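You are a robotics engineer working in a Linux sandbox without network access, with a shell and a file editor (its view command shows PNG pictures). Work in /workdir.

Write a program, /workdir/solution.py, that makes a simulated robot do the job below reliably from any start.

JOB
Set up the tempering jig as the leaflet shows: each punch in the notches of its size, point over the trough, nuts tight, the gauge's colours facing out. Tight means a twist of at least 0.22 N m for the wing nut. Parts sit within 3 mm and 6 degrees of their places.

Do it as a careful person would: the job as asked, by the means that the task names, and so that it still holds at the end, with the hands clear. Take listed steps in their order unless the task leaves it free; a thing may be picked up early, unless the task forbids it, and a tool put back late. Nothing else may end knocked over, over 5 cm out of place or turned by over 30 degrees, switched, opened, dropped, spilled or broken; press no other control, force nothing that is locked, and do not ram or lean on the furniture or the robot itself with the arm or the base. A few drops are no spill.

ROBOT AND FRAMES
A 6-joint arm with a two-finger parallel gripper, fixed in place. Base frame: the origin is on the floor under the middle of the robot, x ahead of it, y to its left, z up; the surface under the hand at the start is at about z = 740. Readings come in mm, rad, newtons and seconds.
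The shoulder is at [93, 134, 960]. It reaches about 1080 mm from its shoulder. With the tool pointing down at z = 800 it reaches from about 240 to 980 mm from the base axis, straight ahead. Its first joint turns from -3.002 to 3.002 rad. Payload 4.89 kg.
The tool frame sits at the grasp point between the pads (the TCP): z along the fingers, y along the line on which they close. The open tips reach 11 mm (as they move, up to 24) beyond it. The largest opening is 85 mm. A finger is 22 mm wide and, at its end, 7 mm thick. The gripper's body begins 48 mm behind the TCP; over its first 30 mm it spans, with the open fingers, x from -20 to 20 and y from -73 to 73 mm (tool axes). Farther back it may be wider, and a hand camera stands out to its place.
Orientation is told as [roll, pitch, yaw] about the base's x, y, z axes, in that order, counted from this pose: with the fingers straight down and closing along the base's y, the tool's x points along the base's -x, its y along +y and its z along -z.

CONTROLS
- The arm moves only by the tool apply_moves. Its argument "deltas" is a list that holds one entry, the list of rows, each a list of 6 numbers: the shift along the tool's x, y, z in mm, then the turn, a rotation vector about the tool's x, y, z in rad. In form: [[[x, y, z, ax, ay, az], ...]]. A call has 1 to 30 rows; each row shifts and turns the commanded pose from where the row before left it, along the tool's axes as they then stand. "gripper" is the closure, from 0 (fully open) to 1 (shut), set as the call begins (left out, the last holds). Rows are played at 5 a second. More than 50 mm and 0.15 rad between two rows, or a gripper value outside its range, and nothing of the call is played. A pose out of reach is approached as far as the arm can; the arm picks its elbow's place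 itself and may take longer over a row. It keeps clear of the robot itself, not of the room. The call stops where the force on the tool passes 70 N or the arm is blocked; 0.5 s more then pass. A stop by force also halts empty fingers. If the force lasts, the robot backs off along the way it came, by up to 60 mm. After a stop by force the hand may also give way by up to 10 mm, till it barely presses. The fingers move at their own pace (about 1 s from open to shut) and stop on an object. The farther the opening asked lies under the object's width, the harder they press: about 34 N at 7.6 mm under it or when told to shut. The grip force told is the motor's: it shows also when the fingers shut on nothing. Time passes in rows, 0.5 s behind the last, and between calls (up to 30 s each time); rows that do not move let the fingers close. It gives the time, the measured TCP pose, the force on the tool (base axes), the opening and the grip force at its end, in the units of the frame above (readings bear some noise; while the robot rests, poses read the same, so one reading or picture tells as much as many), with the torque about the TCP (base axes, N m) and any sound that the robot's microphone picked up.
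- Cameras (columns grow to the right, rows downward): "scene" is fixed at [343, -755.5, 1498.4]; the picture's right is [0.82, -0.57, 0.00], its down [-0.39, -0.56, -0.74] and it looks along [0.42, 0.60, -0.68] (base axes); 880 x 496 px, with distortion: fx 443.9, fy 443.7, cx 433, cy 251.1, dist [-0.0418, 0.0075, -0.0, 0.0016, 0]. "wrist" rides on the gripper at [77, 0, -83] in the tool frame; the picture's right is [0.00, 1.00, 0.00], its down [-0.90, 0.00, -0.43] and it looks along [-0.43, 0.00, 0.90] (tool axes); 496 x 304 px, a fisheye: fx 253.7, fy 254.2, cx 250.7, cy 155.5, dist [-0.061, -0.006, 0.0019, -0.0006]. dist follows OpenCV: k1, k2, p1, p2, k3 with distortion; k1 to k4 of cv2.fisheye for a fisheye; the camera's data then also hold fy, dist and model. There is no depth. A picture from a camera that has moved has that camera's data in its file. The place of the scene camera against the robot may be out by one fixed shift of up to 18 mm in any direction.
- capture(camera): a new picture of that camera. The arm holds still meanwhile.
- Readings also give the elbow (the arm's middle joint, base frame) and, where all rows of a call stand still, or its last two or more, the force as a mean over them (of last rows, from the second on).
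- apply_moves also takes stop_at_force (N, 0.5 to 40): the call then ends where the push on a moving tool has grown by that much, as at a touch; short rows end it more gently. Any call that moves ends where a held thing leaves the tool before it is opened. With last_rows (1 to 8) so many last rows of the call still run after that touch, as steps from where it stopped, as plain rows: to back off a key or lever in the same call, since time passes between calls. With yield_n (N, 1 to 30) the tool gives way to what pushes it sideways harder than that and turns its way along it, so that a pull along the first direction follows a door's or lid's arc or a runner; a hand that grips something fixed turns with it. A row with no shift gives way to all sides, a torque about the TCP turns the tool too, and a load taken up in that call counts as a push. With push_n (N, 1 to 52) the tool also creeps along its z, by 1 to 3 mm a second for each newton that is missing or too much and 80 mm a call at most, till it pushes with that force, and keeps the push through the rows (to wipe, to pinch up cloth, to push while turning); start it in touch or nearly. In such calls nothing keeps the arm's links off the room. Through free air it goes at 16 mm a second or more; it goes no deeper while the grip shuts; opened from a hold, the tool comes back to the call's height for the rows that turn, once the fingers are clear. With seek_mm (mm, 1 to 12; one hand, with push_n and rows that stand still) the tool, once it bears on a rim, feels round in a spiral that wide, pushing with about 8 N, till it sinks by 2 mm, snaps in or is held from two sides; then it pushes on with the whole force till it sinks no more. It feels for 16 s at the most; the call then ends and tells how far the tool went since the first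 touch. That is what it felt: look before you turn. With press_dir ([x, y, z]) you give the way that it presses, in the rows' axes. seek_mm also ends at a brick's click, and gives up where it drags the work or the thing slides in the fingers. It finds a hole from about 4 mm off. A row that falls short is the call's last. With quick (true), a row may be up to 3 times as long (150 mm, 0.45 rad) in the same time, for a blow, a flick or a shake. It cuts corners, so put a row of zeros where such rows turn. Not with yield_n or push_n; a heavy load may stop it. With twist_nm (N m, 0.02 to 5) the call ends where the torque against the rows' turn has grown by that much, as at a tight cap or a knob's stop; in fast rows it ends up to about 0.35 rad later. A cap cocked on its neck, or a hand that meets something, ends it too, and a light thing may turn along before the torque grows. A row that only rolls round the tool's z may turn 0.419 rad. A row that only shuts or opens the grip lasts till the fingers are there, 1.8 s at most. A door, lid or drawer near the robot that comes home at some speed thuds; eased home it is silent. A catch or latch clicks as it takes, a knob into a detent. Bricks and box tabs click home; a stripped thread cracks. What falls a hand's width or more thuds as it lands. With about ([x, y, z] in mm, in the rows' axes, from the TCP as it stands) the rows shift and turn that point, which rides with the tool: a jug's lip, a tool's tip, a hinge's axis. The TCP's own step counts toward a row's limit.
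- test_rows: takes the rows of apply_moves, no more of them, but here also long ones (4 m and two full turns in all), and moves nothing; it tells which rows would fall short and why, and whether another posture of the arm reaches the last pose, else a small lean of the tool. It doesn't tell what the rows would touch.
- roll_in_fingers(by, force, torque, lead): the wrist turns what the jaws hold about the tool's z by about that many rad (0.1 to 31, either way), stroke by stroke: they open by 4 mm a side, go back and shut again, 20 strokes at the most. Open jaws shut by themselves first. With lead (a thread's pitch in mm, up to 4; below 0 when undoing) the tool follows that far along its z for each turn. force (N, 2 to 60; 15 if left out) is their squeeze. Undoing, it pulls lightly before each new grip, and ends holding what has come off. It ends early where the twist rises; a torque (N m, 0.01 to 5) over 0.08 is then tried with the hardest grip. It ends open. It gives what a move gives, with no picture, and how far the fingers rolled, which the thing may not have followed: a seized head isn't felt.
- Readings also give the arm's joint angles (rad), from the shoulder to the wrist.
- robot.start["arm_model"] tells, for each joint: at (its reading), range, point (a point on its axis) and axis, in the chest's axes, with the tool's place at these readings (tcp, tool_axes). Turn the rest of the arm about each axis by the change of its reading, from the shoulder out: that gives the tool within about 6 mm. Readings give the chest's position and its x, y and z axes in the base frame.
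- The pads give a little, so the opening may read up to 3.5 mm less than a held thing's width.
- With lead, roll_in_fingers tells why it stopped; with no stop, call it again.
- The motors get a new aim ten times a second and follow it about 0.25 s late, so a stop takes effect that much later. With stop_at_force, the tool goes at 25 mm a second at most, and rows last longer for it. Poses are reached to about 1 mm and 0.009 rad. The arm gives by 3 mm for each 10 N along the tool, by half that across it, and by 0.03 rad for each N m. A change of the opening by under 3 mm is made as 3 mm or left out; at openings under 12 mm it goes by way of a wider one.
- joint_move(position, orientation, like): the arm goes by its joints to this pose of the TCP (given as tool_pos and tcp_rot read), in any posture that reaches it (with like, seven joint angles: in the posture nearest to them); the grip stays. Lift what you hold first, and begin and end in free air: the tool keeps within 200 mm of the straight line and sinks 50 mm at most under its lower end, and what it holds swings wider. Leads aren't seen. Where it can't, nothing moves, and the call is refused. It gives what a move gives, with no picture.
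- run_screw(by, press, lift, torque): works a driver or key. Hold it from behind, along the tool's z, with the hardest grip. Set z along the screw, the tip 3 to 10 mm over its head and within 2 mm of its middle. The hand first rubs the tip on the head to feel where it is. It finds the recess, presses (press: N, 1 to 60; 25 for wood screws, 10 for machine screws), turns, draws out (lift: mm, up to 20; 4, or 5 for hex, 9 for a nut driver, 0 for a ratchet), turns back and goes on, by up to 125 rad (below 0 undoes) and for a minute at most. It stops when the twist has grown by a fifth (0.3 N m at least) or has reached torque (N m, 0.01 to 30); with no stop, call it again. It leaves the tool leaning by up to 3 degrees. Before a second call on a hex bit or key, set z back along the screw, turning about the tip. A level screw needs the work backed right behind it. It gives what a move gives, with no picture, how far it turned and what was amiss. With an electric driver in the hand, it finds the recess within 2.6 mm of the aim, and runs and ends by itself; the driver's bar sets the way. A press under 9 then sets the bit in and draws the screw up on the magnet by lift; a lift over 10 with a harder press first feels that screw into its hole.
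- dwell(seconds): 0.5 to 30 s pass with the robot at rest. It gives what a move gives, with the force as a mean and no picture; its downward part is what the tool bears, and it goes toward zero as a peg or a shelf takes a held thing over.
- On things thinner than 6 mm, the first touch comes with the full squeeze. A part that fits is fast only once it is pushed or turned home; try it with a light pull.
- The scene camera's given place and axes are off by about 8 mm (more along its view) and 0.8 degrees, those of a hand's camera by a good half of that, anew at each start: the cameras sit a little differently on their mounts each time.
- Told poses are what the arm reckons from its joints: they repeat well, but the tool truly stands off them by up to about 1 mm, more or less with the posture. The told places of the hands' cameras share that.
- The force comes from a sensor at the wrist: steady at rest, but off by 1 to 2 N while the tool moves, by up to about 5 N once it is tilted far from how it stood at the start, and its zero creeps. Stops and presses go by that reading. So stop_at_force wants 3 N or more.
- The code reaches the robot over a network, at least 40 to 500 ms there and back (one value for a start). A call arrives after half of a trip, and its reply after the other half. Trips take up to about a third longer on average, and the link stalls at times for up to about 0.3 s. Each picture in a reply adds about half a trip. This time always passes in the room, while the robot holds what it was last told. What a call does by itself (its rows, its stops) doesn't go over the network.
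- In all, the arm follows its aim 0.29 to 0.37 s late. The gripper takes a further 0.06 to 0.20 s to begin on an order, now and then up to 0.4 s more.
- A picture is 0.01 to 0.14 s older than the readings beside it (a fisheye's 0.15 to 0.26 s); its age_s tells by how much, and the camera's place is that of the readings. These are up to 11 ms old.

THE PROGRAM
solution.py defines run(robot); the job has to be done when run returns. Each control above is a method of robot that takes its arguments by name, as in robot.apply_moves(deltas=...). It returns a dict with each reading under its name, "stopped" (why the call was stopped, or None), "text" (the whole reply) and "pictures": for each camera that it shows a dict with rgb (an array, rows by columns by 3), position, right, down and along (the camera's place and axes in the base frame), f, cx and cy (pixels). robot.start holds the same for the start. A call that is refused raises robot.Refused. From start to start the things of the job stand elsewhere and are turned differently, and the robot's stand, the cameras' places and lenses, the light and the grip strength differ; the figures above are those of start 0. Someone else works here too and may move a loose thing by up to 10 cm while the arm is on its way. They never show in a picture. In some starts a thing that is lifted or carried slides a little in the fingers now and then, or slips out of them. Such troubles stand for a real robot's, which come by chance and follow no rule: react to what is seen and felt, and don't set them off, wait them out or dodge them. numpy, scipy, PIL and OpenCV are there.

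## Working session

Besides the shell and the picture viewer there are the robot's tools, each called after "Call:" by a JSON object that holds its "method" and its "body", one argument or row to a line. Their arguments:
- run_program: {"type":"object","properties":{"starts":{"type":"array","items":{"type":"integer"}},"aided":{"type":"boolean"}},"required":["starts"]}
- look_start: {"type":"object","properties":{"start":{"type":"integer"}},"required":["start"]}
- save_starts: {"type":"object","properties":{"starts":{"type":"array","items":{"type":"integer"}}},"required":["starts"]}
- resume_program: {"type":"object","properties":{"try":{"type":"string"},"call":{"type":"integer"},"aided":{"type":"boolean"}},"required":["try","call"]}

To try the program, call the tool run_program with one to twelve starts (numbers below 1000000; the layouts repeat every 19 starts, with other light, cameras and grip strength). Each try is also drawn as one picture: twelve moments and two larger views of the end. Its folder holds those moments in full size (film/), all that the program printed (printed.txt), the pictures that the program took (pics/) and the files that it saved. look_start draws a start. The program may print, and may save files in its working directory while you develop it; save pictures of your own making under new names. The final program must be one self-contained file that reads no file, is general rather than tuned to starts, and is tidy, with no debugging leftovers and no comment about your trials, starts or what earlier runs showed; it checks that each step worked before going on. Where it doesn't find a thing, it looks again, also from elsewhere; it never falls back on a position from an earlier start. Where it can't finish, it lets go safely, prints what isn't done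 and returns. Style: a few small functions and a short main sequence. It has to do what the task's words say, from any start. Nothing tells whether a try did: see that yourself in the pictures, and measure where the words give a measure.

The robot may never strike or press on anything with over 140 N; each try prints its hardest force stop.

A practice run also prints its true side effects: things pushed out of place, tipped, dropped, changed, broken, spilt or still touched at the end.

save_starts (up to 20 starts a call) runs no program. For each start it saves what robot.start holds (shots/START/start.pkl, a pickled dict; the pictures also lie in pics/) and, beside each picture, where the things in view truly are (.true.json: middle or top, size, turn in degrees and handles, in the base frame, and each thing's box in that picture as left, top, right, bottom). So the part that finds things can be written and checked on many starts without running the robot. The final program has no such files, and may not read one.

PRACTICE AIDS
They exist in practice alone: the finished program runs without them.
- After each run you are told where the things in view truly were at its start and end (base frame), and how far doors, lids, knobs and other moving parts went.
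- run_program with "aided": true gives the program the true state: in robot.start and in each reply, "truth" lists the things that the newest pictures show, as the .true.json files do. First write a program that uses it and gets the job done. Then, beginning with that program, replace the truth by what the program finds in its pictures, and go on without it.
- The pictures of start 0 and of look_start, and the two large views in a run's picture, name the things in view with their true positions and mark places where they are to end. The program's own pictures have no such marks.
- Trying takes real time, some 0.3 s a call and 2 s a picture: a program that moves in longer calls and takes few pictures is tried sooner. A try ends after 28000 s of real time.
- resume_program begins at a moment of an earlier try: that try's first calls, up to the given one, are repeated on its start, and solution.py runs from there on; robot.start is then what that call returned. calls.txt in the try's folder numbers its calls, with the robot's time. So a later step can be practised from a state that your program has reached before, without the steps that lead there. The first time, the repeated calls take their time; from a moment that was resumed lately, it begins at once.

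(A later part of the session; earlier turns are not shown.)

```bash
cd /workdir; cat src/g_planning.py
```

```text
# ---------------------------------------------------------------- planning

CRUISE, STANDOFF, RELEASE = 60.0, 55.0, 5.0
LIFTS = (0, 15, 35, 60, 90, 130, 180, 250, 320)


def box_gaps(points, middles, halves):
    """The distance from each box to the nearest point."""
    return np.linalg.norm(np.maximum(abs(points[:, None] - middles) - halves, 0), axis=2).min(0, initial=99)


def segment_gap(points, start, end):
    share = np.clip((points - start) @ (end - start) / np.sum((end - start) ** 2), 0, 1)
    return np.linalg.norm(points - start - share[:, None] * (end - start), axis=1).min(initial=999)


class Obstacles:
    """The table and some things on it, as points."""

    def __init__(self, things, table):
        self.floor = table.height
        self.points = np.concatenate([apply(thing.pose, thing.kind.shape.cloud) for thing in things])
        self.tall = self.points[self.points[:, 2] > self.floor + 35][::3]
        self.tree = cKDTree(self.points)

    def hand_room(self, pose, opening, run_up=0.0):
        """Clearance of the hand at a pose and over a straight run up to it; the body is given more than the fingers."""
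        middles, halves = hand_boxes(round(opening))
        middles, halves = middles - run_up / 2 * Z, halves + run_up / 2 * Z
        local = apply(inverse(pose), self.points[self.tree.query_ball_point(apply(pose, -60 * Z), 180)])
        local = local[(abs(local - (22, 0, -120)) < (100, 95, 165)).all(1)]
        lowest = apply(pose, box_corners(middles, halves))[..., 2].min(1)
        return (np.minimum(box_gaps(local, middles, halves), lowest - self.floor + 1) - 4 * (np.arange(14) < 4)).min()

    def arm_room(self, pose):
        """Clearance of the forearm and wrist; below zero where the pose is out of reach."""
        arm = posture(pose)
        if arm is None:
            return -1.0
        wrist, hand, side, link = arm['wrist'], arm['hand'], arm['side'], arm['link']
        links = ((arm['elbow'], wrist - 127 * side), (wrist - 147 * side, wrist),
                 (wrist - 20 * link, hand + 10 * link), (hand - 20 * pose[:3, 2], hand + 100 * pose[:3, 2]))
        return min(min(segment_gap(self.tall, a, b), a[2] - self.floor, b[2] - self.floor) for a, b in links) - 54

    def load_room(self, shape, pose):
        points = apply(pose, shape.cloud[::3])
        return min(self.tree.query(points, distance_upper_bound=30)[0].min(), points[:, 2].min() - self.floor)


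def vias(pose):
    """Tool poses over a pose, first those straight above it, then those moved in, out or stood upright."""
    inward, (lean, yaw) = unit((SHOULDER - pose[:3, 3]) * (1, 1, 0)), lean_and_yaw(pose)
    leans = [lean] + [0 * lean] * int(np.linalg.norm(lean) > 0.1)
    return [tool_pose(pose[:3, 3] + pull * inward + lift * Z, yaw, tilt)
            for tilt in leans for pull in (0, 60, 140, -80) for lift in LIFTS]


def route(start, end, opening, obstacles, load=None):
    """A free way between two tool poses that leaves and arrives vertically and keeps well over the table in between;
    None if there is none. A load is a shape and its pose in the tool."""
    def room(pose, loaded):
        if obstacles.arm_room(pose) < 0:
            return -1.0
        return min(obstacles.hand_room(pose, opening), obstacles.load_room(load[0], pose @ load[1]) if loaded else 30)

    def toll(i, j):
        plumb, least = min(i, j) < 2, 30.0
        for pose in line(nodes[i], nodes[j], 15):
            least = min(least, room(pose, load and not plumb))
            if least < (-1 if plumb else 3) + 1e-6:
                return np.inf
        return 0 if plumb else 30 * max(0, 16 - least)

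    nodes = [start, end] + vias(start) + vias(end)
    lowest = np.r_[[tip_length(opening) * Z], apply(load[1], load[0].corners) if load else [0 * Z]]
    low = np.array([apply(pose, lowest)[:, 2].min() < obstacles.floor + CRUISE for pose in nodes])
    places = np.array([np.r_[pose[:3, 3], 100 * np.r_[lean_and_yaw(pose)]] for pose in nodes])
    cost = 20 + np.linalg.norm(places[:, None] - places, axis=2) * (1 + 2 * (low[:, None] | low))
    for i, first in enumerate((2, 2 + len(vias(start)))):
        cost[i] = cost[:, i] = np.inf
        cost[i, first:first + len(LIFTS)] = cost[first:first + len(LIFTS), i] = 1 + np.array(LIFTS)
    for i in range(2, len(nodes)):
        if room(nodes[i], load) < 3:
            cost[i] = cost[:, i] = np.inf
    paid = set()
    while True:
        path, before = [1], dijkstra(cost, indices=0, return_predecessors=True)[1]
        while path[0] > 0:
            path.insert(0, before[path[0]])
        if path[0] < 0:
            return None
        unpaid = {(min(edge), max(edge)) for edge in zip(path, path[1:])} - paid
        if not unpaid:
            return [nodes[i] for i in path[1:]]
        for i, j in unpaid:
            cost[i, j] = cost[j, i] = cost[i, j] + toll(i, j)
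        paid |= unpaid


def grips(kind):
    """Where a kind can be held: the middle of the grip, the closing direction, the width, how far past the middle the
    tips may go, and a cost."""
    round_about = [np.array([np.cos(angle), np.sin(angle), 0]) for angle in np.arange(12) * PI / 12]
    along = ((0, 0), (-30, 1), (30, 1), (-60, 6), (60, 6))
    if kind.name in PUNCHES:
        size, length, _ = PUNCHES[kind.name]
        return [((54 - length / 2 + x, 0, 0), turn(roll * X)[:3, 1], size, (6, 3), 0.1 * abs(x) + 8 * abs(roll))
                for x in (0, -4, 4, -16, 16, -32, 32) for roll in (0, -0.2, 0.2)]
    return {
        'trough': [((x, 0, 12), Y, 54, (8, 5, 2), cost) for x, cost in along]
        + [((x, y, 12), Y, 3, (7,), cost + 2) for x, cost in along for y in (-25.5, 25.5)],
        'brick': [((1.15 * x, 0, 10), Y, 20, (5, 2), cost) for x, cost in along],
        'steel comb': [((x, 0, 22), Y, 11, (12, 6), 2 * cost) for x, cost in along],
        'copper comb': [((1.27 * x, 0, 11), Y, 20, (8, 4), 2 * cost) for x, cost in along],
        'gauge': [((x / 2, 0, 22), Y, 12, (7, 3), cost) for x, cost in along],
        'bar': [((0, 0, 15), Y, 10.6, (6, 3), 0)] + [((x, 0, 4), Y, 22, (2,), 8) for x in (-45, 45)],
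        'cover': [((0, 0, 24), across, 19.4, (9, 5), abs(across[0])) for across in round_about]
        + [((x, 0, 7), Y, 40, (4,), 5) for x in (-30, 30)],
        'sleeve': [((0, 0, 34), across, 18, (9, 4), 0) for across in round_about],
        'collar': [((0, 0, 6), across, 23, (4, 2), 0) for across in round_about],
        'nut': [((0, 0, 18), turn(roll * Z)[:3, 0], 39.5 - 3 * abs(roll), (7.5,), 1 + abs(roll)) for roll in np.arange(-3, 4) * 0.12]
        + [((0, 0, 8), Y, 16.5, (4,), 0)],
        'thermometer': [((0, 0, 5), across, 44.2, (9, 5, 2), 0) for across in round_about]
        + [((0, 0, 30), across, 5.5, (5, 2), 3) for across in round_about]
        + [(sign * 15 * across + 5 * Z, Z, 10, (3,), 3) for across in round_about for sign in (-1, 1)],
    }[kind.name]


@dataclass(eq=False)
class Grasp:
    """The tool's pose in the thing's axes, and the turn by which the closing fingers first square the thing."""
    tool: np.ndarray
    width: float
    opening: float
    cost: float
    squaring: np.ndarray

    def on(self, pose):
        return pose @ self.squaring @ self.tool


PITCHES = np.radians((0, -10, 10, -20, 20, -30, 30, -38, 38, -45, 45, -52, 52, -60, 60))
SQUARE, ASKEW = [(0, 0)], list(itertools.product((0, -0.35, 0.35, -0.7, 0.7, -1, 1), (0, -0.25, 0.25)))


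def grasps(thing, floor, slants):
    """All grasps on a thing as it lies. A slant is a yaw and a roll that the closing fingers give the thing."""
    rolled = abs(thing.pose[2, 0]) * (thing.kind is NUT)
    for (middle, across, width, depths, cost), (yaw, roll) in itertools.product(grips(thing.kind), slants):
        centre, closing = apply(thing.pose, np.array(middle, float)), thing.pose[:3, :3] @ across
        slant = turn(yaw * Z) @ turn(roll * unit(np.cross(closing, Z)))
        pose, closing = shift(*centre) @ slant @ shift(*-centre) @ thing.pose, slant[:3, :3] @ closing
        if abs(closing[2]) > 0.45 or (yaw and thing.kind.shape.radius > 70):
            continue
        down, squaring = unit(closing[2] * closing - Z), inverse(thing.pose) @ pose
        opening = width / np.cos(yaw) + 22 * np.tan(abs(yaw)) + 10 * abs(roll)
        fingers = box_corners(*hand_boxes(round(width + 4)))[[4, 9]].reshape(-1, 3)
        for sign in (-1, 1):
            axes = frame(np.c_[np.cross(sign * closing, down), sign * closing, down], centre)
            for pitch in PITCHES:
                level = axes @ turn(pitch * Y) @ shift(min(7, max(-7, 20 * np.sin(pitch))), 0, -tip_length(width))
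                spare = (fingers @ level[2, :3]).min() + level[2, 3] - floor - (1 if thing.kind is NUT else 2)
                for depth in {min(depth, spare) for depth in depths if spare > min(depths) - 2}:
                    extra = (5 + 60 * rolled) * pitch ** 2 + 0.4 * (depths[0] - depth) + 6 * abs(yaw) + 20 * closing[2] ** 2
                    yield Grasp(inverse(pose) @ shift(*depth * down) @ level, width, opening, cost + extra, squaring)


def strain(pose, room):
    """The cost of a tool pose for lack of room, reach and wrist roll."""
    arm = posture(pose)
    return 12 / (room + 0.5) + 0.1 * max(0, 30 - arm['spare']) + 5 * max(0, abs(arm['roll']) - 2.2)


def picking(thing, grasp, obstacles):
    """The grasp with its opening and cost for the room round the thing; None if it is blocked."""
    pose = grasp.on(thing.pose)
    if any(obstacles.arm_room(other) < 0 for other in (pose, pose @ shift(z=-STANDOFF), raised(pose, 40))):
        return None
    shut = obstacles.hand_room(pose, grasp.width)
    if shut < 0.3:
        return None
    own, choices = apply(inverse(pose) @ thing.pose, thing.kind.shape.cloud), []
    for gap in (14, 8):
        opening = min(85, grasp.opening + gap)
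        middles, halves = hand_boxes(round(opening))
        if box_gaps(own, middles - 30 * Z, halves + 30 * Z).min() > 1.2:
            choices.append((min(obstacles.hand_room(pose, opening, STANDOFF), shut, gap / 2 - 1), opening))
    room, opening = max(choices, default=(0, 0))
    if room < 0.3 or min(obstacles.hand_room(raised(pose, lift), grasp.width) for lift in (20, 45)) < 0.3:
        return None
    end_unseen = thing.kind.name in ('trough', 'brick') and own[:, 0].max() > 88
    return replace(grasp, opening=opening, cost=grasp.cost + strain(pose, room) + 6 * end_unseen)


def placing(pose, width, entry, obstacles):
    """The cost of coming straight down to a tool pose and letting go there; infinite if that is blocked."""
    if any(obstacles.arm_room(other) < 0 for other in (pose, raised(pose, entry + 30), pose @ shift(z=-STANDOFF))):
        return np.inf
    room = obstacles.hand_room(pose, width + RELEASE, STANDOFF)
    if room > 0.8:
        room = min(room, *(obstacles.hand_room(raised(pose, lift), width) for lift in np.linspace(0, entry, 4)))
    return strain(pose, min(room, 6)) if room > 0.8 else np.inf


@dataclass(eq=False)
class Seat:
    """Where a kind belongs in the jig: the poses that will do, and how far above them it is clear of the jig."""
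    kind: Kind
    poses: list
    entry: float


def transfers(thing, goals, entry, obstacles, slants=SQUARE, lean=1.1):
    """For each goal that a thing can be taken to, a grasp and that goal; roughly the best pair first."""
    options = list(grasps(thing, obstacles.floor, slants))
    downward = -np.reshape([grasp.tool[:3, 2] for grasp in options], (-1, 3)) @ np.array(goals)[:, 2, :3].T
    leans = np.arccos(np.clip(downward, -1, 1))
    least = np.where(leans < lean, 5 * leans ** 2 + np.reshape([grasp.cost for grasp in options], (-1, 1)), np.inf)
    picks, places, ready, served = {}, {}, {}, set()
    for index in np.argsort(least, None)[:np.isfinite(least).sum()]:
        i, j = np.unravel_index(index, least.shape)
        for _, k, m in sorted(ready.values()):
            if ready[m][0] < least[i, j] + 8:
                served.add(ready.pop(m)[2])
                yield picks[k], goals[m]
        if i not in picks:
            picks[i] = picking(thing, options[i], obstacles)
        if picks[i] and j not in served:
            pose = goals[j] @ picks[i].tool
            key = tuple(np.round(pose[:3] * (20, 20, 20, 1)).ravel())
            if key not in places:
                places[key] = placing(pose, picks[i].width, entry, obstacles)
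            cost = picks[i].cost + places[key] + 5 * leans[i, j] ** 2
            if cost < ready.get(j, [np.inf])[0]:
                ready[j] = cost, i, j
    yield from ((picks[k], goals[m]) for _, k, m in sorted(ready.values()))


def free_places(thing, rest, obstacles, table):
    """For three roomy spots on the table, within easy reach and near the thing, the poses in which it fits there.
    A nut may also be set down on the rim of its base, from where it drops upright."""
    kind, yaws = thing.kind, np.arange(12) * PI / 6
    spots = grid(AREA, 20.0).reshape(-1, 2)
    spots = spots[abs(np.linalg.norm(spots - SHOULDER[:2], axis=1) - 570) < 200]
    outline = kind.shape.points[::len(kind.shape.points) // 24]
    points = spots[:, None, None] + [apply(kind.resting(rest, 0, 0, yaw, 0), outline)[:, :2] for yaw in yaws]
    rooms = (cKDTree(obstacles.points[::3, :2]).query(points)[0] * table.bears(points, 40)).min(2)
    worth = np.minimum(rooms, 90).mean(1) - 0.04 * np.linalg.norm(spots - thing.middle[:2], axis=1)
    tilts = (-0.35, 0.35, -0.5, 0.5) if kind is NUT and rest == 0 else (0,)
    for _ in range(3):
        best = np.where(rooms.max(1) > 12, worth, -np.inf).argmax()
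        yield [kind.resting(rest, *spots[best], yaw, table.height, tilt) for yaw in yaws[rooms[best] > 12] for tilt in tilts]
        rooms[np.linalg.norm(spots - spots[best], axis=1) < 100] = 0


def stopovers(thing, like, obstacles, table, slants):
    """Pairs of a grasp and a free place on the table, first those in which the thing rests most like in a given pose."""
    kind = thing.kind
    rests = sorted(range(len(kind.rests)), key=lambda rest: -kind.resting(rest, 0, 0, 0, 0)[2, :3] @ like[2, :3])
    if any(picking(thing, grasp, obstacles) for grasp in grasps(thing, obstacles.floor, slants)):
        for rest in rests:
            for goals in filter(None, free_places(thing, rest, obstacles, table)):
                yield from transfers(thing, goals, 20, obstacles, slants)


def first_step(thing, seat, obstacles, table, stops, slants=SQUARE):
    """A grasp and goal from which the seat is reached with that many stops on the table; None if there is none."""
    if stops == 0:
        return next(transfers(thing, seat.poses, seat.entry, obstacles, lean=0.02 if thing.kind is NUT else 0.8), None)
    ways = stopovers(thing, seat.poses[0] if stops == 1 else thing.pose, obstacles, table, slants)
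    return next((way for way in itertools.islice(ways, 36)
                 if first_step(Thing(thing.kind, way[1]), seat, obstacles, table, stops - 1)), None)


def plan_transfer(thing, seat, obstacles, table):
    """A grasp and a goal for a thing, and whether that goal is the seat rather than a stop on the table."""
    for stops, slants in ((0, SQUARE), (1, SQUARE), (2, SQUARE), (1, ASKEW), (2, ASKEW)):
        plan = first_step(thing, seat, obstacles, table, stops, slants)
        if plan:
            return *plan, stops == 0
    return None


def seats(jig):
    """The seats in the leaflet's order."""
    def seat(name, x, y, z, entry, yaws=(PI / 2, -PI / 2), tips=(UPRIGHT,)):
        return Seat(KINDS[name], [jig @ shift(x, y, z) @ turn(yaw * Z) @ turn(tip) for yaw in yaws for tip in tips], entry)

    any_way, rolls = np.arange(24) * PI / 12, [roll * X for roll in (0, -0.2, 0.2)]
    punches = [seat(name, WALL_X - 1.4 - length / 2, side * place, PUNCH_TOP - size / 2, size - 2, (PI,), rolls)
               for name, (size, length, place) in PUNCHES.items() for side in (-1, 1)]
    return [seat('trough', TROUGH_X, 0, PLATE, 5.3), seat('brick', COPPER_X, 0, PLATE, 24.1),
            seat('steel comb', STEEL_X, 0, PLATE, 16), seat('copper comb', COPPER_X, 0, PLATE + 16, 8.1), *punches,
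            *(seat('sleeve', STUD_X, side * STUD_Y, PLATE, STUD_TOP - PLATE, any_way) for side in (-1, 1)),
            seat('bar', STUD_X, 0, BAR_LEVEL, STUD_TOP - BAR_LEVEL),
            *(seat('collar', STUD_X, side * STUD_Y, BAR_LEVEL + 7, STUD_TOP - BAR_LEVEL - 7, any_way) for side in (-1, 1)),
            *(seat('nut', STUD_X, side * STUD_Y, BAR_LEVEL + 16, STUD_TOP - BAR_LEVEL - 16, any_way) for side in (-1, 1)),
            seat('cover', PIN_X, 0, POST_TOP, PIN_TOP - POST_TOP), seat('gauge', GAUGE_X, 0, PLATE, 9.4, (PI / 2,)),
            seat('thermometer', PIN_X, 0, POST_TOP + 50, 39, any_way, (PI * X,))]
```

```bash
cd /workdir; cat src/h_bench.py src/i_handling.py src/j_main.py
```

```text
# ---------------------------------------------------------------- looking

CAMERA_PLACE, CAMERA_SIGHT = np.array([77.0, 0, -83]), unit(np.array([-0.43, 0, 0.903]))
SURVEY = ([tool_pose((410, y, 1015), 0, 0.15 * Y) for y in (330, 70, -190, -450, -700)]
          + [tool_pose((620, y, 1015), 0, 0.1 * Y) for y in (-620, -400, -150, 100, 350)]
          + [tool_pose(SHOULDER + (810 * np.cos(pan), 810 * np.sin(pan), 55), pan)
             for pan in (0.55, 0.25, -0.05, -0.35, -0.58, -0.8)])
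JIG_VIEWS = ((0, 0, 0, 250, 0), (20, 90, 0.3, 200, 0), (0, 80, PI / 2, 200, 0), (0, -80, -PI / 2, 200, 0),
             (20, -90, -0.3, 200, 0), (0, 0, 0, 200, -0.5), (0, 0, 0, 200, 0.5))
WIDE_OPEN, SURE = 85.0, 0.55
FREE = (3, 3, 3, 0.05, 0.05, 0.05)


def viewpoint(target, yaw, distance, pitch=0.0):
    """The tool pose at which the wrist camera looks at a point."""
    axes = (turn(yaw * Z) @ turn(pitch * Y) @ DOWN)[:3, :3]
    return frame(axes, target - axes @ (distance * CAMERA_SIGHT + CAMERA_PLACE))


def displacement(kind, first, second):
    """How far a kind's corners lie apart between two poses, at the most."""
    return np.linalg.norm(apply(first, kind.shape.corners) - apply(second, kind.shape.corners), axis=1).max()


class Bench:
    """The arm, what is known of the table and the things on it, and the thing in the hand with its pose there."""

    def __init__(self, robot):
        self.arm, self.camera = Arm(robot), Camera()
        self.jig, self.table, self.things = None, None, []
        self.load, self.held, self.first_hold = None, None, None

    def obstacles(self, without=None):
        return Obstacles([thing for thing in self.things if thing is not without], self.table)

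    def neighbours(self, thing):
        return [other for other in self.things if other is not thing and other.kind is not PICKETS and
                np.linalg.norm(other.middle - thing.middle) < other.kind.shape.radius + thing.kind.shape.radius + 50]

    def on_jig(self, thing):
        return (abs(apply(inverse(self.jig.pose), thing.middle)[:2]) < (105, 155)).all()

    def missing(self):
        counts = {kind: kind.count - sum(thing.kind is kind for thing in self.things) for kind in KINDS.values()}
        return {kind: count for kind, count in counts.items() if count > 0}

    def snap(self):
        shot = self.arm.robot.capture(camera='wrist')['pictures']['wrist']
        return Picture(shot, self.arm.pose, self.arm.width, self.camera)

    def tour(self, poses):
        """Pictures from those poses that can be reached on straight lines."""
        return [self.snap() for pose in poses if posture(pose) and self.arm.follow([pose], rest=2, opening=WIDE_OPEN)]

    def travel(self, pose, opening=None):
        """Takes the hand to a pose, round the things on the table."""
        way = route(self.arm.pose, pose, opening or self.arm.width, self.obstacles(self.load),
                    self.load and (self.load.kind.shape, self.held))
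        if way is None:
            raise Trouble('there was no free way')
        if not self.arm.follow(way, rest=2, opening=opening):
            raise Trouble('a move was cut short')

    def look_at(self, point, distance, count=3):
        """Pictures of a point from different sides."""
        obstacles, pictures = self.obstacles(), []
        tall = [thing.model for thing in self.things if thing.kind in (*FIXTURES, PICKETS)]
        views = [viewpoint(point, yaw, distance, pitch) for pitch in (0, -0.25, 0.3) for yaw in np.arange(12) * PI / 6]
        views = [view for view in views if obstacles.arm_room(view) > 10 and obstacles.hand_room(view, WIDE_OPEN) > 17]

        def worth(view):
            eye = apply(view, CAMERA_PLACE)
            novelty = min([np.linalg.norm(eye - picture.pose[:3, 3]) for picture in pictures] + [0.6 * distance])
            return (novelty + 100 * unhidden(point[None], eye, tall)[0] - 40 * np.hypot(*view[:2, 2])
                    - 8 * abs(lean_and_yaw(view)[1] - lean_and_yaw(self.arm.pose)[1]))

        while views and len(pictures) < count:
            view = views.pop(int(np.argmax([worth(view) for view in views])))
            with contextlib.suppress(Trouble):
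                self.travel(view, WIDE_OPEN)
                pictures.append(self.snap())
        return pictures

    def search(self, point, half, replacing=None):
        """Looks for the missing things in a square round a point, in place of a doubtful thing that lies there."""
        pictures = self.look_at(point, 150 + 0.8 * half)
        self.things = [thing for thing in self.things if thing is not replacing]
        if pictures:
            area = span(half, point[0]), span(half, point[1])
            self.things += find(self.missing(), pictures, area, self.table, self.things, 0.35)

    def find_jig(self):
        """Finds the jig and the table, and calibrates the camera on the jig. Gives the pictures of the whole table."""
        survey = self.tour(SURVEY)
        self.camera.wood = commonest_wood(survey)
        self.jig = find_jig(survey)
        centre = self.jig.pose[:3, 3]
        self.arm.follow([tool_pose((*centre[:2], 1015), 0)])
        views = [viewpoint(centre + (x, y, 20), *view) for x, y, *view in JIG_VIEWS]
        close = self.tour(raised(pose, max(0, centre[2] + 125 - pose[2, 3])) for pose in views)
        self.jig.pose = calibrate(*self.jig.model, close + nearest_views(survey, JIG, self.jig.pose))
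        for picture in survey:
            picture.usable, picture.cache = picture.clear_of_hand(), {}
        self.table = Table(survey, self.jig.pose[2, 3])
        self.table.narrow(self.jig.middle, 660)
        self.things = [self.jig] + find(dict.fromkeys(FIXTURES, 1), survey, AREA, self.table, [self.jig])
        return survey

    def take_stock(self, survey=None):
        """Finds all loose parts afresh; looks closely at doubtful ones, and at whatever else shows while any is missing."""
        if survey is None:
            self.travel(SURVEY[0], WIDE_OPEN)
            survey = self.tour(SURVEY)
        self.things = [thing for thing in self.things if thing.placed or thing.kind.name not in KINDS]
        found = find(self.missing(), survey, AREA, self.table, self.things)
        self.things += found
        for thing in sorted(found, key=lambda thing: thing.merit):
            if thing.merit < SURE and thing.kind.stage > 1 or thing.merit < 0.4 or thing.kind is THERMOMETER:
                self.search(thing.middle, 20 + thing.kind.shape.radius, thing)
        for place in leftovers(survey, self.table, self.things)[:12]:
            if self.missing():
                self.search(place, 80)

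    def confirm(self, thing, limit):
        """Measures a thing again from where the hand is, and gives its pose; raises if it is not where it was."""
        others = [other.model for other in self.neighbours(thing)]
        pose, support = fit(*thing.model, [self.snap()], ON_TABLE, COARSE, others)
        if support < 0.35 or displacement(thing.kind, pose, thing.pose) > limit:
            raise Lost(thing, thing.middle)
        return pose

    def locate(self, thing, guesses, pictures):
        """Measures a thing that may lie anyhow near some first guesses. Tells whether it was seen."""
        others = [other.model for other in self.neighbours(thing)]
        starts = [guess @ shift(x) for guess in guesses for x in (0, -4, 4, -9, 9)]
        pose, support = max((fit(thing.kind.shape, start, pictures, FREE, COARSE, others) for start in starts),
                            key=lambda found: found[1])
        if support > 0.42:
            thing.pose = pose
        return support > 0.42

    def face_colours(self, gauge):
        """Turns the gauge's model so that its y axis points out of the coloured face."""
        pictures = self.look_at(gauge.middle, 190, 4)
        front, back = (colourfulness(gauge.pose, side, pictures) for side in (1, -1))
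        if max(front, back) < 0.08:
            raise Lost(gauge, gauge.middle)
        if back > front:
            gauge.pose = gauge.pose @ turn(PI * Z)


# ---------------------------------------------------------------- handling

TIGHT, PITCH = 0.45, 1.25


def pick(bench, thing, grasp):
    """Takes a thing up, having checked from afar and from near that it lies as planned."""
    arm = bench.arm
    bench.travel(grasp.on(thing.pose) @ shift(z=-STANDOFF), grasp.opening)
    thing.pose, standoff = bench.confirm(thing, 5), arm.pose
    target = grasp.on(thing.pose)
    try:
        arm.follow([target @ shift(z=-40)], rest=0)
        arm.follow([target], step=5, rest=2, stop_at_force=6)
        bench.confirm(thing, 4)
        if np.linalg.norm(difference(target, arm.pose)[:3]) > 2.5:
            raise Lost(thing, thing.middle)
        arm.grip(0)
        if not -3.5 < arm.width - grasp.width < 2:
            arm.grip(grasp.opening)
            raise Lost(thing, thing.middle)
    except Trouble:
        arm.follow([standoff], step=15)
        raise
    off = difference(arm.pose, target)
    bench.load, bench.held = thing, nudge(off * (1, 0, 1, 0, 1, 0)) @ inverse(grasp.tool)
    bench.first_hold = bench.snap(), bench.held
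    arm.follow([raised(arm.pose, 12)], step=5, rest=0)


def measure_load(bench):
    """Finds how the load sits in the fingers now, in case it has slid."""
    picture, held = bench.first_hold
    motion, gain = track_slide(bench.load.kind.shape, held, picture, bench.snap())
    bench.held = motion @ held if gain > 1.3 else held


def lower(bench, goal, entry, allowed):
    """Lowers the load onto a goal, feeling for the way in if it catches more than the allowed height above it."""
    arm = bench.arm
    for _ in range(3):
        bench.travel(raised(goal @ inverse(bench.held), entry + 12))
        measure_load(bench)
        tool = goal @ inverse(bench.held)
        arm.follow([raised(tool, entry + 6)], step=5)
        arm.follow([raised(tool, -3)], step=2, stop_at_force=4)
        if arm.pose[2, 3] > tool[2, 3] + allowed and holding(bench):
            arm.play([np.zeros(6)] * 3, push_n=7, seek_mm=3, press_dir=list(-arm.pose[2, :3]))
            if arm.pose[2, 3] < tool[2, 3] + allowed:
                arm.follow([raised(tool, arm.pose[2, 3] - tool[2, 3] + 1.5)], step=2)
                arm.follow([raised(tool, -3)], step=1.5, stop_at_force=4)
        if not holding(bench):
            raise Trouble(f'the {bench.load.kind.name} slipped')
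        if arm.pose[2, 3] < tool[2, 3] + allowed:
            return
        arm.follow([raised(arm.pose, entry + 12 + tool[2, 3] - arm.pose[2, 3])], step=5)
    raise Trouble(f'the {bench.load.kind.name} did not go in')


def holding(bench):
    return bench.arm.width > 1.5


def let_go(bench):
    """Opens the fingers a little and backs off. The load is taken to stay where it was held."""
    arm, thing = bench.arm, bench.load
    thing.pose, bench.load = arm.pose @ bench.held, None
    arm.grip(arm.width + RELEASE + 0.5)
    arm.follow([arm.pose @ shift(z=-STANDOFF)], step=15, rest=2)


def sits(bench, thing, goal):
    """Checks in pictures that a thing sits at its goal; if not, notes where it is."""
    middle = apply(goal, thing.kind.shape.middle)
    pictures = [bench.snap()] + bench.look_at(middle, 150 + 0.5 * thing.kind.shape.radius, 2)
    if not bench.locate(thing, (goal, thing.pose), pictures):
        raise Lost(thing, middle)
    rise = (apply(thing.pose, thing.kind.shape.corners) - apply(goal, thing.kind.shape.corners))[:, 2]
    return np.linalg.norm((thing.middle - middle)[:2]) < 2 and abs(rise).max() < 3


def stroke(bench, nut):
    """The tool poses, wings along the pads, with the longest free clockwise turn round a nut."""
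    obstacles, options = bench.obstacles(nut), []
    place = nut.pose[:3, 3] + (4 + tip_length(16.5)) * Z
    for start in heading(nut.pose[:3, 0]) + np.array([0, PI]):
        poses = [tool_pose(place, start - k * PI / 10) for k in range(11)]
        options.append(list(itertools.takewhile(
            lambda pose: obstacles.arm_room(pose) > 0 and abs(posture(pose)['roll']) < 2.7 and obstacles.hand_room(pose, 48) > 1, poses)))
    return max(options, key=len)


def screw_down(bench, nut):
    """Runs a nut down by its hub in half turns, then tightens it with the wings bearing on the edges of the pads."""
    arm = bench.arm
    for count in range(32):
        poses = stroke(bench, nut)
        if len(poses) < 3:
            break
        if count == 0:
            bench.travel(raised(poses[0], 45), 48)
        arm.follow([raised(poses[0], PITCH / 2)], **({} if count else dict(step=5, stop_at_force=8)))
        slack = arm.reply['torque'][2]
        arm.grip(0)
        if not 13 < arm.width < 21:
            break
        free = arm.play([(0, 0, PITCH / 20, 0, 0, PI / 10)] * (len(poses) - 1) + [np.zeros(6)], twist_nm=0.15)
        twist = arm.reply['torque'][2] - slack
        while not free and twist < TIGHT and lean_and_yaw(arm.pose)[1] > lean_and_yaw(poses[-1])[1]:
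            arm.play([(0, 0, 0, 0, 0, 0.07), np.zeros(6), np.zeros(6)])
            twist = arm.reply['torque'][2] - slack
        nut.pose = shift(*nut.pose[:3, 3]) @ turn((heading(arm.pose[:3, 0]) + 0.4 * (not free)) * Z)
        arm.grip(48)
        if twist >= TIGHT:
            arm.follow([raised(arm.pose, STANDOFF)], step=15, rest=2)
            return
    arm.grip(48)
    arm.follow([raised(arm.pose, STANDOFF)], step=15, rest=2)
    raise Trouble('the nut did not come tight')


def put_aside(bench):
    """Sets the load down on a free spot of the table, lying as nearly as it is held."""
    thing, arm = bench.load, bench.arm
    obstacles, thing.pose = bench.obstacles(thing), arm.pose @ bench.held
    goals = [goal for rest in range(len(thing.kind.rests))
             for goals in free_places(thing, rest, obstacles, bench.table) for goal in goals]

    def cost(goal):
        tool = goal @ inverse(bench.held)
        return placing(tool, arm.width, 20, obstacles) + 20 * tool[2, 2] + (thing.pose[:3, :3] * -goal[:3, :3]).sum()

    if not goals:
        raise Trouble('there was no free place on the table')
    lower(bench, min(goals, key=cost), 8, 8)
    let_go(bench)


# ---------------------------------------------------------------- the job

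def next_part(bench, kind):
    """The loose part of a kind that lies nearest to the robot; parts that roll are measured afresh."""
    def nearest():
        loose = [thing for thing in bench.things if thing.kind is kind and not thing.placed]
        return min(loose, key=lambda thing: np.linalg.norm(thing.middle - SHOULDER), default=None)

    if kind in WOBBLES and nearest() and not bench.on_jig(nearest()):
        bench.search(nearest().middle, 30 + kind.shape.radius, nearest())
    if not nearest():
        bench.take_stock()
    if not nearest():
        raise Trouble(f'no {kind.name} was found')
    return nearest()


def advance(bench, seat):
    """Moves a part one step towards its seat; tells whether it now sits there."""
    thing = next_part(bench, seat.kind)
    if thing.kind is GAUGE:
        bench.face_colours(thing)
    plan = plan_transfer(thing, seat, bench.obstacles(thing), bench.table)
    if plan is None:
        raise Trouble(f'the {thing.kind.name} could not be reached')
    grasp, goal, final = plan
    pick(bench, thing, grasp)
    lower(bench, goal, *((seat.entry, 13 if thing.kind is NUT else 2.5) if final else (8, 8)))
    let_go(bench)
    if not final:
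        thing.pose = goal
        return False
    if thing.kind is NUT:
        thing.pose = goal
        screw_down(bench, thing)
        goal = thing.pose
    if not sits(bench, thing, goal):
        raise Trouble(f'the {thing.kind.name} does not sit in its place')
    thing.pose, thing.placed = goal, True
    return True


def recover(bench, trouble):
    """Empties the hand and looks for what has been lost."""
    if bench.load:
        bench.arm.play([np.zeros(6)] * 3)
        if holding(bench):
            return put_aside(bench)
        trouble, bench.load = Lost(bench.load, apply(bench.arm.pose @ bench.held, bench.load.kind.shape.middle)), None
    if isinstance(trouble, Lost):
        bench.search(np.r_[trouble.place[:2], bench.table.height], 130, trouble.thing)


def fill(bench, seat):
    trouble = None
    for _ in range(10):
        try:
            recover(bench, trouble)
            trouble = None
            if advance(bench, seat):
                return
        except Trouble as error:
            trouble = error
    raise trouble or Trouble(f'the {seat.kind.name} did not reach its place')


def run(robot):
    bench, todo = Bench(robot), None
    try:
        bench.take_stock(bench.find_jig())
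        todo = seats(bench.jig.pose)
        while todo:
            fill(bench, todo[0])
            todo.pop(0)
        print('The jig is set up.')
    except (Trouble, robot.Refused) as trouble:
        print(f'Stopped: {trouble}. Not done:', ', '.join(seat.kind.name for seat in todo) if todo else 'everything')
    bench.arm.follow([raised(bench.arm.pose, max(0, 1000 - bench.arm.pose[2, 3]))])
```

```bash
cd /workdir; for f in build.py ed.py lg.sh dev/harness.py dev/trace.py dev/opt.py st.py pv.py pc.py dv.py t4.py t9.py; do echo "#### $f"; cat $f; done; ls runs | tail -30
```

```text
#### build.py
import sys,glob
# usage: build.py [module letters] [dev files...]
letters=sys.argv[1]
s=''.join(open(f).read() for f in sorted(glob.glob('src/*.py')) if f[4] in letters or letters=='all')
open('lib.py','w').write(s)
for f in sys.argv[2:]: s+='\n\n'+open(f).read()
open('solution.py','w').write(s)
#### ed.py
def sub(f,a,b):
    s=open(f).read();assert s.count(a)==1,(f,a,s.count(a));open(f,'w').write(s.replace(a,b))
def between(f,a,b,new):
    s=open(f).read();i=s.index(a);j=s.index(b,i) if b else len(s);open(f,'w').write(s[:i]+new+s[j:])
A,B,C,D,E,F,G,H,I,J=['src/'+n+'.py' for n in('a_geometry','b_arm','c_shapes','d_parts','e_camera','f_finding','g_planning','h_bench','i_handling','j_main')]
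#### lg.sh
#!/bin/bash
# compact log: one line per transfer
grep -v '#' runs/$1/log.txt | grep -v STATE | sed -E 's/^\[([0-9]+)\] +/\1 /; s/ +/ /g; s/\[ /[/g; s/ \]/]/g; s/\. / /g; s/\.\]/]/g' | awk '{t=$1; $1=""; if ($2=="==") printf "\n%s%s",t,$0; else if ($2=="confirm") printf " |c %s",$NF; else if ($2=="lowered") printf " |low %s %s %s",$3,$4,$5; else if ($2=="picked") printf " |w%s",$4; else printf " |%s",$0}'; echo
#### dev/harness.py
import pickle,time,os
np.set_printoptions(suppress=True,linewidth=170,precision=2)
class Spy:
    """dev only: logs every call"""
    def __init__(s,robot,n=0):
        s.r=robot;s.start=robot.start;s.Refused=robot.Refused;s.n=n;s.f=open('log.txt','w');s.t0=time.time();s.pics=[];s.last=s.start
    def __getattr__(s,name):
        fn=getattr(s.r,name)
        def call(**kw):
            o=fn(**kw);s.n+=1
            k={a:b for a,b in kw.items() if a not in('deltas','camera')}
            if 'deltas' in kw:
                d=np.array(kw['deltas'][0]);k['rows']=len(d);k['sum']=d.sum(0).round(2).tolist()
            if name=='capture':
                s.pics.append(dict(n=s.n,pic=o['pictures'][kw['camera']],pos=s.last['tool_pos'],rot=s.last['tcp_rot'],width=s.last['gripper_width'],truth=o.get('truth')))
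                s.log(f"#{s.n} capture {len(s.pics)-1}")
            elif 'tool_pos' in o:
                extra={a:o[a] for a in o if a[:6]!="joints" and a not in ('time_s','tool_pos','tcp_rot','wrist_force','torque','gripper_width','grasp_force','joint angles','elbow','chest position','chest axes','text','pictures','truth','stopped')}
                s.log(f"#{s.n} t{o['time_s']:.0f} {name[:5]} {k} -> p{o['tool_pos']} r{o['tcp_rot']} F{o['wrist_force']} M{o['torque']} w{o['gripper_width']} g{o['grasp_force']} {o['stopped'] or ''} {extra or ''}")
                s.last=o
            return o
        return call
    def log(s,*a): print(f'[{time.time()-s.t0:.0f}]',*a,file=s.f,flush=True)
def allkinds(): return {k.name:k for k in [JIG,PICKETS,*FIXTURES,*KINDS.values()]}
def save_state(b,name):
    pickle.dump(dict(n=b.arm.robot.n,things=[(t.kind.name,t.pose,t.merit,t.placed) for t in b.things],mount=b.camera.mount,wood=b.camera.wood,height=b.table.height,outline=b.table.outline),open(name+'.pkl','wb'))
    b.arm.robot.log('STATE',name,'call',b.arm.robot.n)
def load_state(b,path):
    d=pickle.load(open(path,'rb'));K=allkinds()
    b.things=[Thing(K[n],p,m,pl) for n,p,m,pl in d['things']];b.jig=b.things[0];b.camera.mount=d['mount'];b.camera.wood=d['wood']
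    b.table=Table.__new__(Table);b.table.height=d['height'];b.table.outline=d['outline'];b.arm.robot.n=d['n']
#### dev/trace.py
SPY=None;RESUME=None;SKIP=();GOON=False;NOSLIDE=False
def E(a,b): return (difference(a,b)*(1,1,1,1e3,1e3,1e3)).round(1)
def hook(owner,name,before=None,after=None):
    g=owner if isinstance(owner,dict) else None
    fn=g[name] if g is not None else getattr(owner,name)
    def w(*a,**k):
        c=before(*a,**k) if before else None
        try: r=fn(*a,**k)
        except Trouble as e:
            if not getattr(e,'told',0): SPY.log('!!',name,repr(e),LASTFIT and round(LASTFIT[-1][1],2));e.told=1
            raise
        if after: after(r,c,*a,**k)
        return r
    if g is not None: g[name]=w
    else: setattr(owner,name,w)
G=globals()
LASTFIT=[]
hook(G,'fit',None,lambda r,c,*a,**k:(LASTFIT.append(r),LASTFIT.__delitem__(slice(0,-40))))
def tl(F): return ' '.join(f'{t.kind.name}{t.middle.round().astype(int).tolist()}:{t.merit:.2f}'+(f'/{np.degrees(np.arccos(t.pose[2,2])):.0f}/{np.degrees(np.arcsin(t.pose[2,0])):.0f}' if t.kind in WOBBLES else '') for t in F)
hook(G,'find',None,lambda r,c,w,*a,**k:SPY.log('find',[k.name for k in w] if len(w)<5 else len(w),'->',tl(r if len(r)<5 else sorted(r,key=lambda t:t.merit)[:3]),len(r)))
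hook(Bench,'confirm',None,lambda r,c,b,t,l:SPY.log('  confirm',E(t.pose,r),round(LASTFIT[-1][1],2)))
hook(Bench,'take_stock',None,lambda r,c,b,*a:(SPY.log('stock missing',[k.name for k in b.missing()]),save_state(b,f'stock{SPY.n}')))
hook(Bench,'face_colours',lambda b,t:t.pose,lambda r,c,b,t:SPY.log('  colours flip',not np.allclose(c,t.pose)))
hook(G,'colourfulness',None,lambda r,c,*a:SPY.log('  colourfulness',round(float(r),3)))
def ln(T): return int(np.degrees(np.linalg.norm(lean_and_yaw(T)[0])))
hook(G,'plan_transfer',None,lambda r,c,t,*a:SPY.log('==',t.kind.name,t.middle.round(),r and (r[2],round(r[0].width,1),round(r[0].opening),ln(r[0].on(t.pose)),ln(r[1]@r[0].tool),r[1][:3,3].round().tolist())))
def picked(r,c,b,t,g):
    SPY.log('  picked w',b.arm.width);SPY.pics[-1].update(role='ref',kind=t.kind.name,held=b.held)
hook(G,'pick',None,picked)
def tracked(r,c,*a):
    SPY.log('  load',E(shift(z=18),r[0]@shift(z=18))[[0,2,4]],round(r[1],2),'SLID' if r[1]>1.3 else '');SPY.pics[-1].update(role='load')
hook(G,'track_slide',None,tracked)
hook(G,'lower',None,lambda r,c,b,g,*a:SPY.log('  lowered',E(g,b.arm.pose@b.held)))
hook(G,'sits',None,lambda r,c,b,t,g:SPY.log('  sits',r,E(g,t.pose),round(max(f[1] for f in LASTFIT[-10:]),2)))
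hook(G,'screw_down',None,lambda r,c,b,t:SPY.log('  screwed'))
hook(G,'advance');hook(G,'recover',lambda b,t:t and SPY.log('recover',t,b.arm.pose[:3,3],b.arm.width))
FILLED=[0]
def filled(r,c,b,s): FILLED[0]+=1;save_state(b,f's{FILLED[0]}')
hook(G,'fill',None,filled)
real_run=run
def run(robot):
    global SPY
    SPY=Spy(robot)
    se=G['seats'];n=0
    if RESUME:
        Bench.find_jig=lambda b:load_state(b,RESUME) or 'resumed'
        ts=Bench.take_stock;Bench.take_stock=lambda b,s=None:None if s=='resumed' else ts(b,s)
        n=FILLED[0]=sum(t[3] for t in pickle.load(open(RESUME,'rb'))['things'])
    G['seats']=lambda j:[s for s in se(j) if s.kind.name not in SKIP][n:]
    count=[0];ts2=Bench.take_stock
    def limited(b,s=None):
        count[0]+=1
        if count[0]>3: raise Trouble('dev: too many surveys')
        return ts2(b,s)
    Bench.take_stock=limited
    try: real_run(SPY)
    finally: pickle.dump(SPY.pics,open('pics.pkl','wb'))
#### dev/opt.py
G['screw_down']=lambda b,t:None
_sits=G['sits'];G['sits']=lambda b,t,g:True if t.kind is NUT else _sits(b,t,g)
#### st.py
from dv import *
def state(path):
    d=pickle.load(open(path,'rb'));K={k.name:k for k in [JIG,PICKETS,*FIXTURES,*KINDS.values()]}
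    F=[Thing(K[n],p,m,pl) for n,p,m,pl in d['things']]
    T=Table.__new__(Table);T.height=d['height'];T.outline=d['outline']
    return F,T,Camera(d['mount'],d['wood'])
def pics(run,cam):
    out=[]
    for p in pickle.load(open(f'runs/{run}/pics.pkl','rb')):
        out.append(Picture(p['pic'],frame(Rotation.from_euler('xyz',p['rot']).as_matrix(),p['pos'])@DOWN,p['width'],cam))
    return out
def first_stock(run): return sorted(glob.glob(f'runs/{run}/stock*.pkl'),key=lambda s:int(s.split('stock')[1][:-4]))[0]
def raws(run): return pickle.load(open(f'runs/{run}/pics.pkl','rb'))
def mk(p,cam): return Picture(p['pic'],frame(Rotation.from_euler('xyz',p['rot']).as_matrix(),p['pos'])@DOWN,p['width'],cam)
#### pv.py
import sys,pickle,cv2,numpy as np
from montage import montage
run=sys.argv[1];idx=[int(a) for a in sys.argv[2].split(',')];scale=float(sys.argv[3]) if len(sys.argv)>3 else 1.3;cols=int(sys.argv[4]) if len(sys.argv)>4 else 2
P=pickle.load(open(f'runs/{run}/pics.pkl','rb'))
montage([np.clip(255*(P[i]['pic']['rgb'][...,::-1]/255.)**.75,0,255).astype(np.uint8) for i in idx],'tmp/a.png',cols,scale,[f'{i} #{P[i]["n"]}' for i in idx])
#### pc.py
import sys,pickle,cv2,numpy as np
from montage import montage
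# crops: pc.py RUN idx scale cols [x0,x1,y0,y1]
run=sys.argv[1];idx=[int(a) for a in sys.argv[2].split(',')];scale=float(sys.argv[3]);cols=int(sys.argv[4])
x0,x1,y0,y1=[int(a) for a in sys.argv[5].split(',')] if len(sys.argv)>5 else (150,350,100,280)
P=pickle.load(open(f'runs/{run}/pics.pkl','rb'))
montage([np.clip(255*(P[i]['pic']['rgb'][y0:y1,x0:x1,::-1]/255.)**.75,0,255).astype(np.uint8) for i in idx],'tmp/a.png',cols,scale,[f'{i} #{P[i]["n"]}' for i in idx])
#### dv.py
import pickle,time,glob
from lib import *
from montage import montage
np.set_printoptions(suppress=True,linewidth=170,precision=2)
def load(run):
    L=pickle.load(open(f'runs/{run}/log.pkl','rb'));mount=Camera()
    for l in L: l['P']=Picture(l['pic'],l['pose'],l['width'],mount)
    mount.wood=commonest_wood([l['P'] for l in L[:16]])
    return L
def overlay(P,O,k=3,crop=None,g=1.4,mask=False,others=()):
    im=cv2.resize(cv2.cvtColor(P.rgb,cv2.COLOR_RGB2BGR),None,fx=k,fy=k,interpolation=cv2.INTER_CUBIC)
    im=np.clip(255*(im/255.)**(1/g),0,255).astype(np.uint8)
    if mask:
        m=cv2.resize(P.usable,None,fx=k,fy=k,interpolation=cv2.INTER_NEAREST);im[m==0,2]=np.minimum(255,im[m==0,2].astype(int)+60)
    for S,T in O:
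        i,_=visible_edges(P,S,T,[o for o in list(O)+list(others) if o[1] is not T]);uv=P.project(apply(T,S.points[i]))
        for p in uv: cv2.circle(im,tuple(int(v) for v in np.round(((p+.5)*k-.5)*16)),11,(0,255,0),-1,cv2.LINE_AA,4)
    if crop is not None:
        ctr=P.project(np.array(crop[0],float));M=np.float32([[1,0,crop[1]/2-ctr[0]*k],[0,1,crop[2]/2-ctr[1]*k]])
        im=cv2.warpAffine(im,M,(crop[1],crop[2]))
    return im
def runname(s): return f'008_start{s}' if s<10 else f'009_start{s}'
def loadfound(s):
    L=load(runname(s));d=pickle.load(open(f'tmp/found{s}.pkl','rb'));L[0]['P'].camera.mount[:]=d['mount']
    for l in L:l['P'].usable=l['P'].clear_of_hand()
    K={k.name:k for k in [JIG,PICKETS,*FIXTURES,*KINDS.values()]}
    return [l['P'] for l in L if l['tag']=='survey'],[Thing(K[n],p,m) for n,p,m in d['things']],d['outline']
import json
NAMES={'firebrick strip':'brick','quench trough':'trough','clamp bar':'bar','spacer sleeve':'sleeve','brass collar':'collar','heat cover':'cover','tempering jig base':'jig'}
def truths(s):
    out={}
    for f in glob.glob(f'shots/{s}/pics/*.true.json'):
        t=json.load(open(f))
        for x in (t if isinstance(t,list) else t['things']): out[(NAMES.get(x['name'],x['name'].replace('hardened ','')),*x['centre'][:2])]=x
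    return out
def check(s,F):
    bad=[]
    for (n,x,y),t in truths(s).items():
        d=min([np.hypot(*(f.middle[:2]-(x,y))) for f in F if f.kind.name==n] or [999])
        if d>3.5: bad.append((n,x,y,round(d)))
    return bad
#### t4.py
from dv import *
import sys
def runname(s): return f'008_start{s}' if s<10 else f'009_start{s}'
def topview(pics,area,things,z=748,cl=None,outline=None):
    G=grid(area,1.25);pts=np.dstack([G,np.full(G.shape[:2],z)]);tot=0;W=1e-12
    for p in pics:
        px=p.project(pts);w=p.shows(px)*(300/np.linalg.norm(pts-p.pose[:3,3],axis=2))**30;tot=tot+p.sample(p.rgb.astype(np.float32),px)*w[...,None];W=W+w
    im=np.clip(255*(tot/W[...,None]/255)**.7,0,255).astype(np.uint8)
    if outline is not None: im[~outline.bears(G)]//=2
    im=np.ascontiguousarray(im[::-1,::-1,::-1]);h,w=im.shape[:2]
    f=lambda P:np.c_[w-1-(P[:,1]-area[1][0])/1.25,h-1-(P[:,0]-area[0][0])/1.25]
    if cl is not None:
        col=cv2.applyColorMap(np.clip(cl[:,2]-740,0,255).astype(np.uint8)[:,None],cv2.COLORMAP_JET)[:,0]
        for p,c in zip(f(cl).astype(int),col): cv2.circle(im,(int(p[0]),int(p[1])),1,tuple(int(v) for v in c),-1)
    for t in things:
        for s in t.kind.shape.solids: cv2.polylines(im,[cv2.convexHull(np.round(f(apply(t.pose,s.reshape(-1,3)))).astype(np.int32))],True,(0,255,0),1)
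        cv2.putText(im,f'{t.kind.name[:5]} {t.merit:.2f}',tuple(int(v) for v in f(t.middle[None])[0]+(8,-8)),0,.5,(255,255,0),1)
    return im
def work(s):
    cv2.setNumThreads(1)
    L=load(runname(s));t=time.time();S=[l['P'] for l in L if l['tag']=='survey']
    jig=find_jig(S)
    jig.pose=calibrate(*jig.model,[l['P'] for l in L if l['tag']=='jig']+nearest_views(S,JIG,jig.pose))
    for l in L:l['P'].usable=l['P'].clear_of_hand();l['P'].cache={}
    t1=time.time()-t;tab=jig.pose[2,3];out=Table(S,tab);out.narrow(jig.middle,660)
    F=find({k:k.count for k in [*FIXTURES,*KINDS.values()]},S,AREA,out,[jig])
    print(s,len(F),round(t1),round(time.time()-t),sorted((round(float(f.merit),2),f.kind.name) for f in F)[:3],[k.name for k in [*FIXTURES,*KINDS.values()] if sum(f.kind is k for f in F)<k.count],check(s,[jig]+F),flush=True)
    pickle.dump(dict(things=[(x.kind.name,x.pose,x.merit) for x in [jig]+F],mount=L[0]['P'].camera.mount,outline=out),open(f'tmp/found{s}.pkl','wb'))
    cv2.imwrite(f'tmp/top{s}.png',topview(S,AREA,[jig]+F,outline=out))
if __name__=='__main__':
    from multiprocessing import Pool
    Pool(2).map(work,list(eval(sys.argv[1])),1)
#### t9.py
from dv import *
import sys
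def desc(T):
    l,y=lean_and_yaw(T);return f'{np.degrees(np.linalg.norm(l)):.0f}'
def work(s):
    cv2.setNumThreads(1)
    d=pickle.load(open(f'tmp/old/found{s}.pkl','rb'));K={k.name:k for k in [JIG,PICKETS,*FIXTURES,*KINDS.values()]}
    F=[Thing(K[n],p,m) for n,p,m in d['things']];T=d['outline'];out=[];t0=time.time();here=tool_pose((600,0,1000),0)
    for seat in seats(F[0].pose):
        c=[f for f in F if f.kind is seat.kind and not f.placed]
        if not c: out.append(seat.kind.name+':MISSING');continue
        th=min(c,key=lambda f:np.linalg.norm(f.middle-SHOULDER));O=Obstacles([f for f in F if f is not th],T);txt=seat.kind.name[:4]+':'
        for k in range(4):
            t=time.time();p=plan_transfer(th,seat,O,T)
            if p is None: txt+=f'NOPLAN{th.middle[:2].round()}';break
            g,goal,fin=p;a=g.on(th.pose);b=goal@g.tool
            r1=route(here,a@shift(z=-STANDOFF),g.opening,Obstacles(F,T));r2=route(a,raised(b,seat.entry+15 if fin else 20),g.width,O,(th.kind.shape,inverse(g.tool)))
            here=b@shift(z=-STANDOFF)
            txt+=f"{desc(a)}/{desc(b)}"+('' if r1 else '!R1')+('' if r2 else '!R2')+(f'w{g.width:.0f}' if th.kind.name in('trough','thermometer','nut') else '')+('s' if not np.allclose(g.squaring,np.eye(4)) else '')+(f'({time.time()-t:.0f}s)' if time.time()-t>8 else '')+('' if fin else '>');th.pose=goal
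            if fin:break
        th.pose=th.pose if p and fin else seat.poses[0];th.placed=True
        if not txt.endswith(':0/0'): out.append(txt)
    print(s,round(time.time()-t0),' '.join(out),flush=True)
if __name__=='__main__':
    from multiprocessing import Pool
    Pool(2).map(work,list(eval(sys.argv[1])),1)
008_start6
008_start7
008_start8
008_start9
009_start10
009_start11
009_start12
009_start13
009_start14
009_start15
009_start16
009_start17
009_start18
010_start0
010_start2
011_start0
011_start2
012_start2
013_start2
014_start2
015_start2
016_start2
017_start1
017_start12
017_start3
017_start5
018_start1
018_start12
018_start3
018_start5
```

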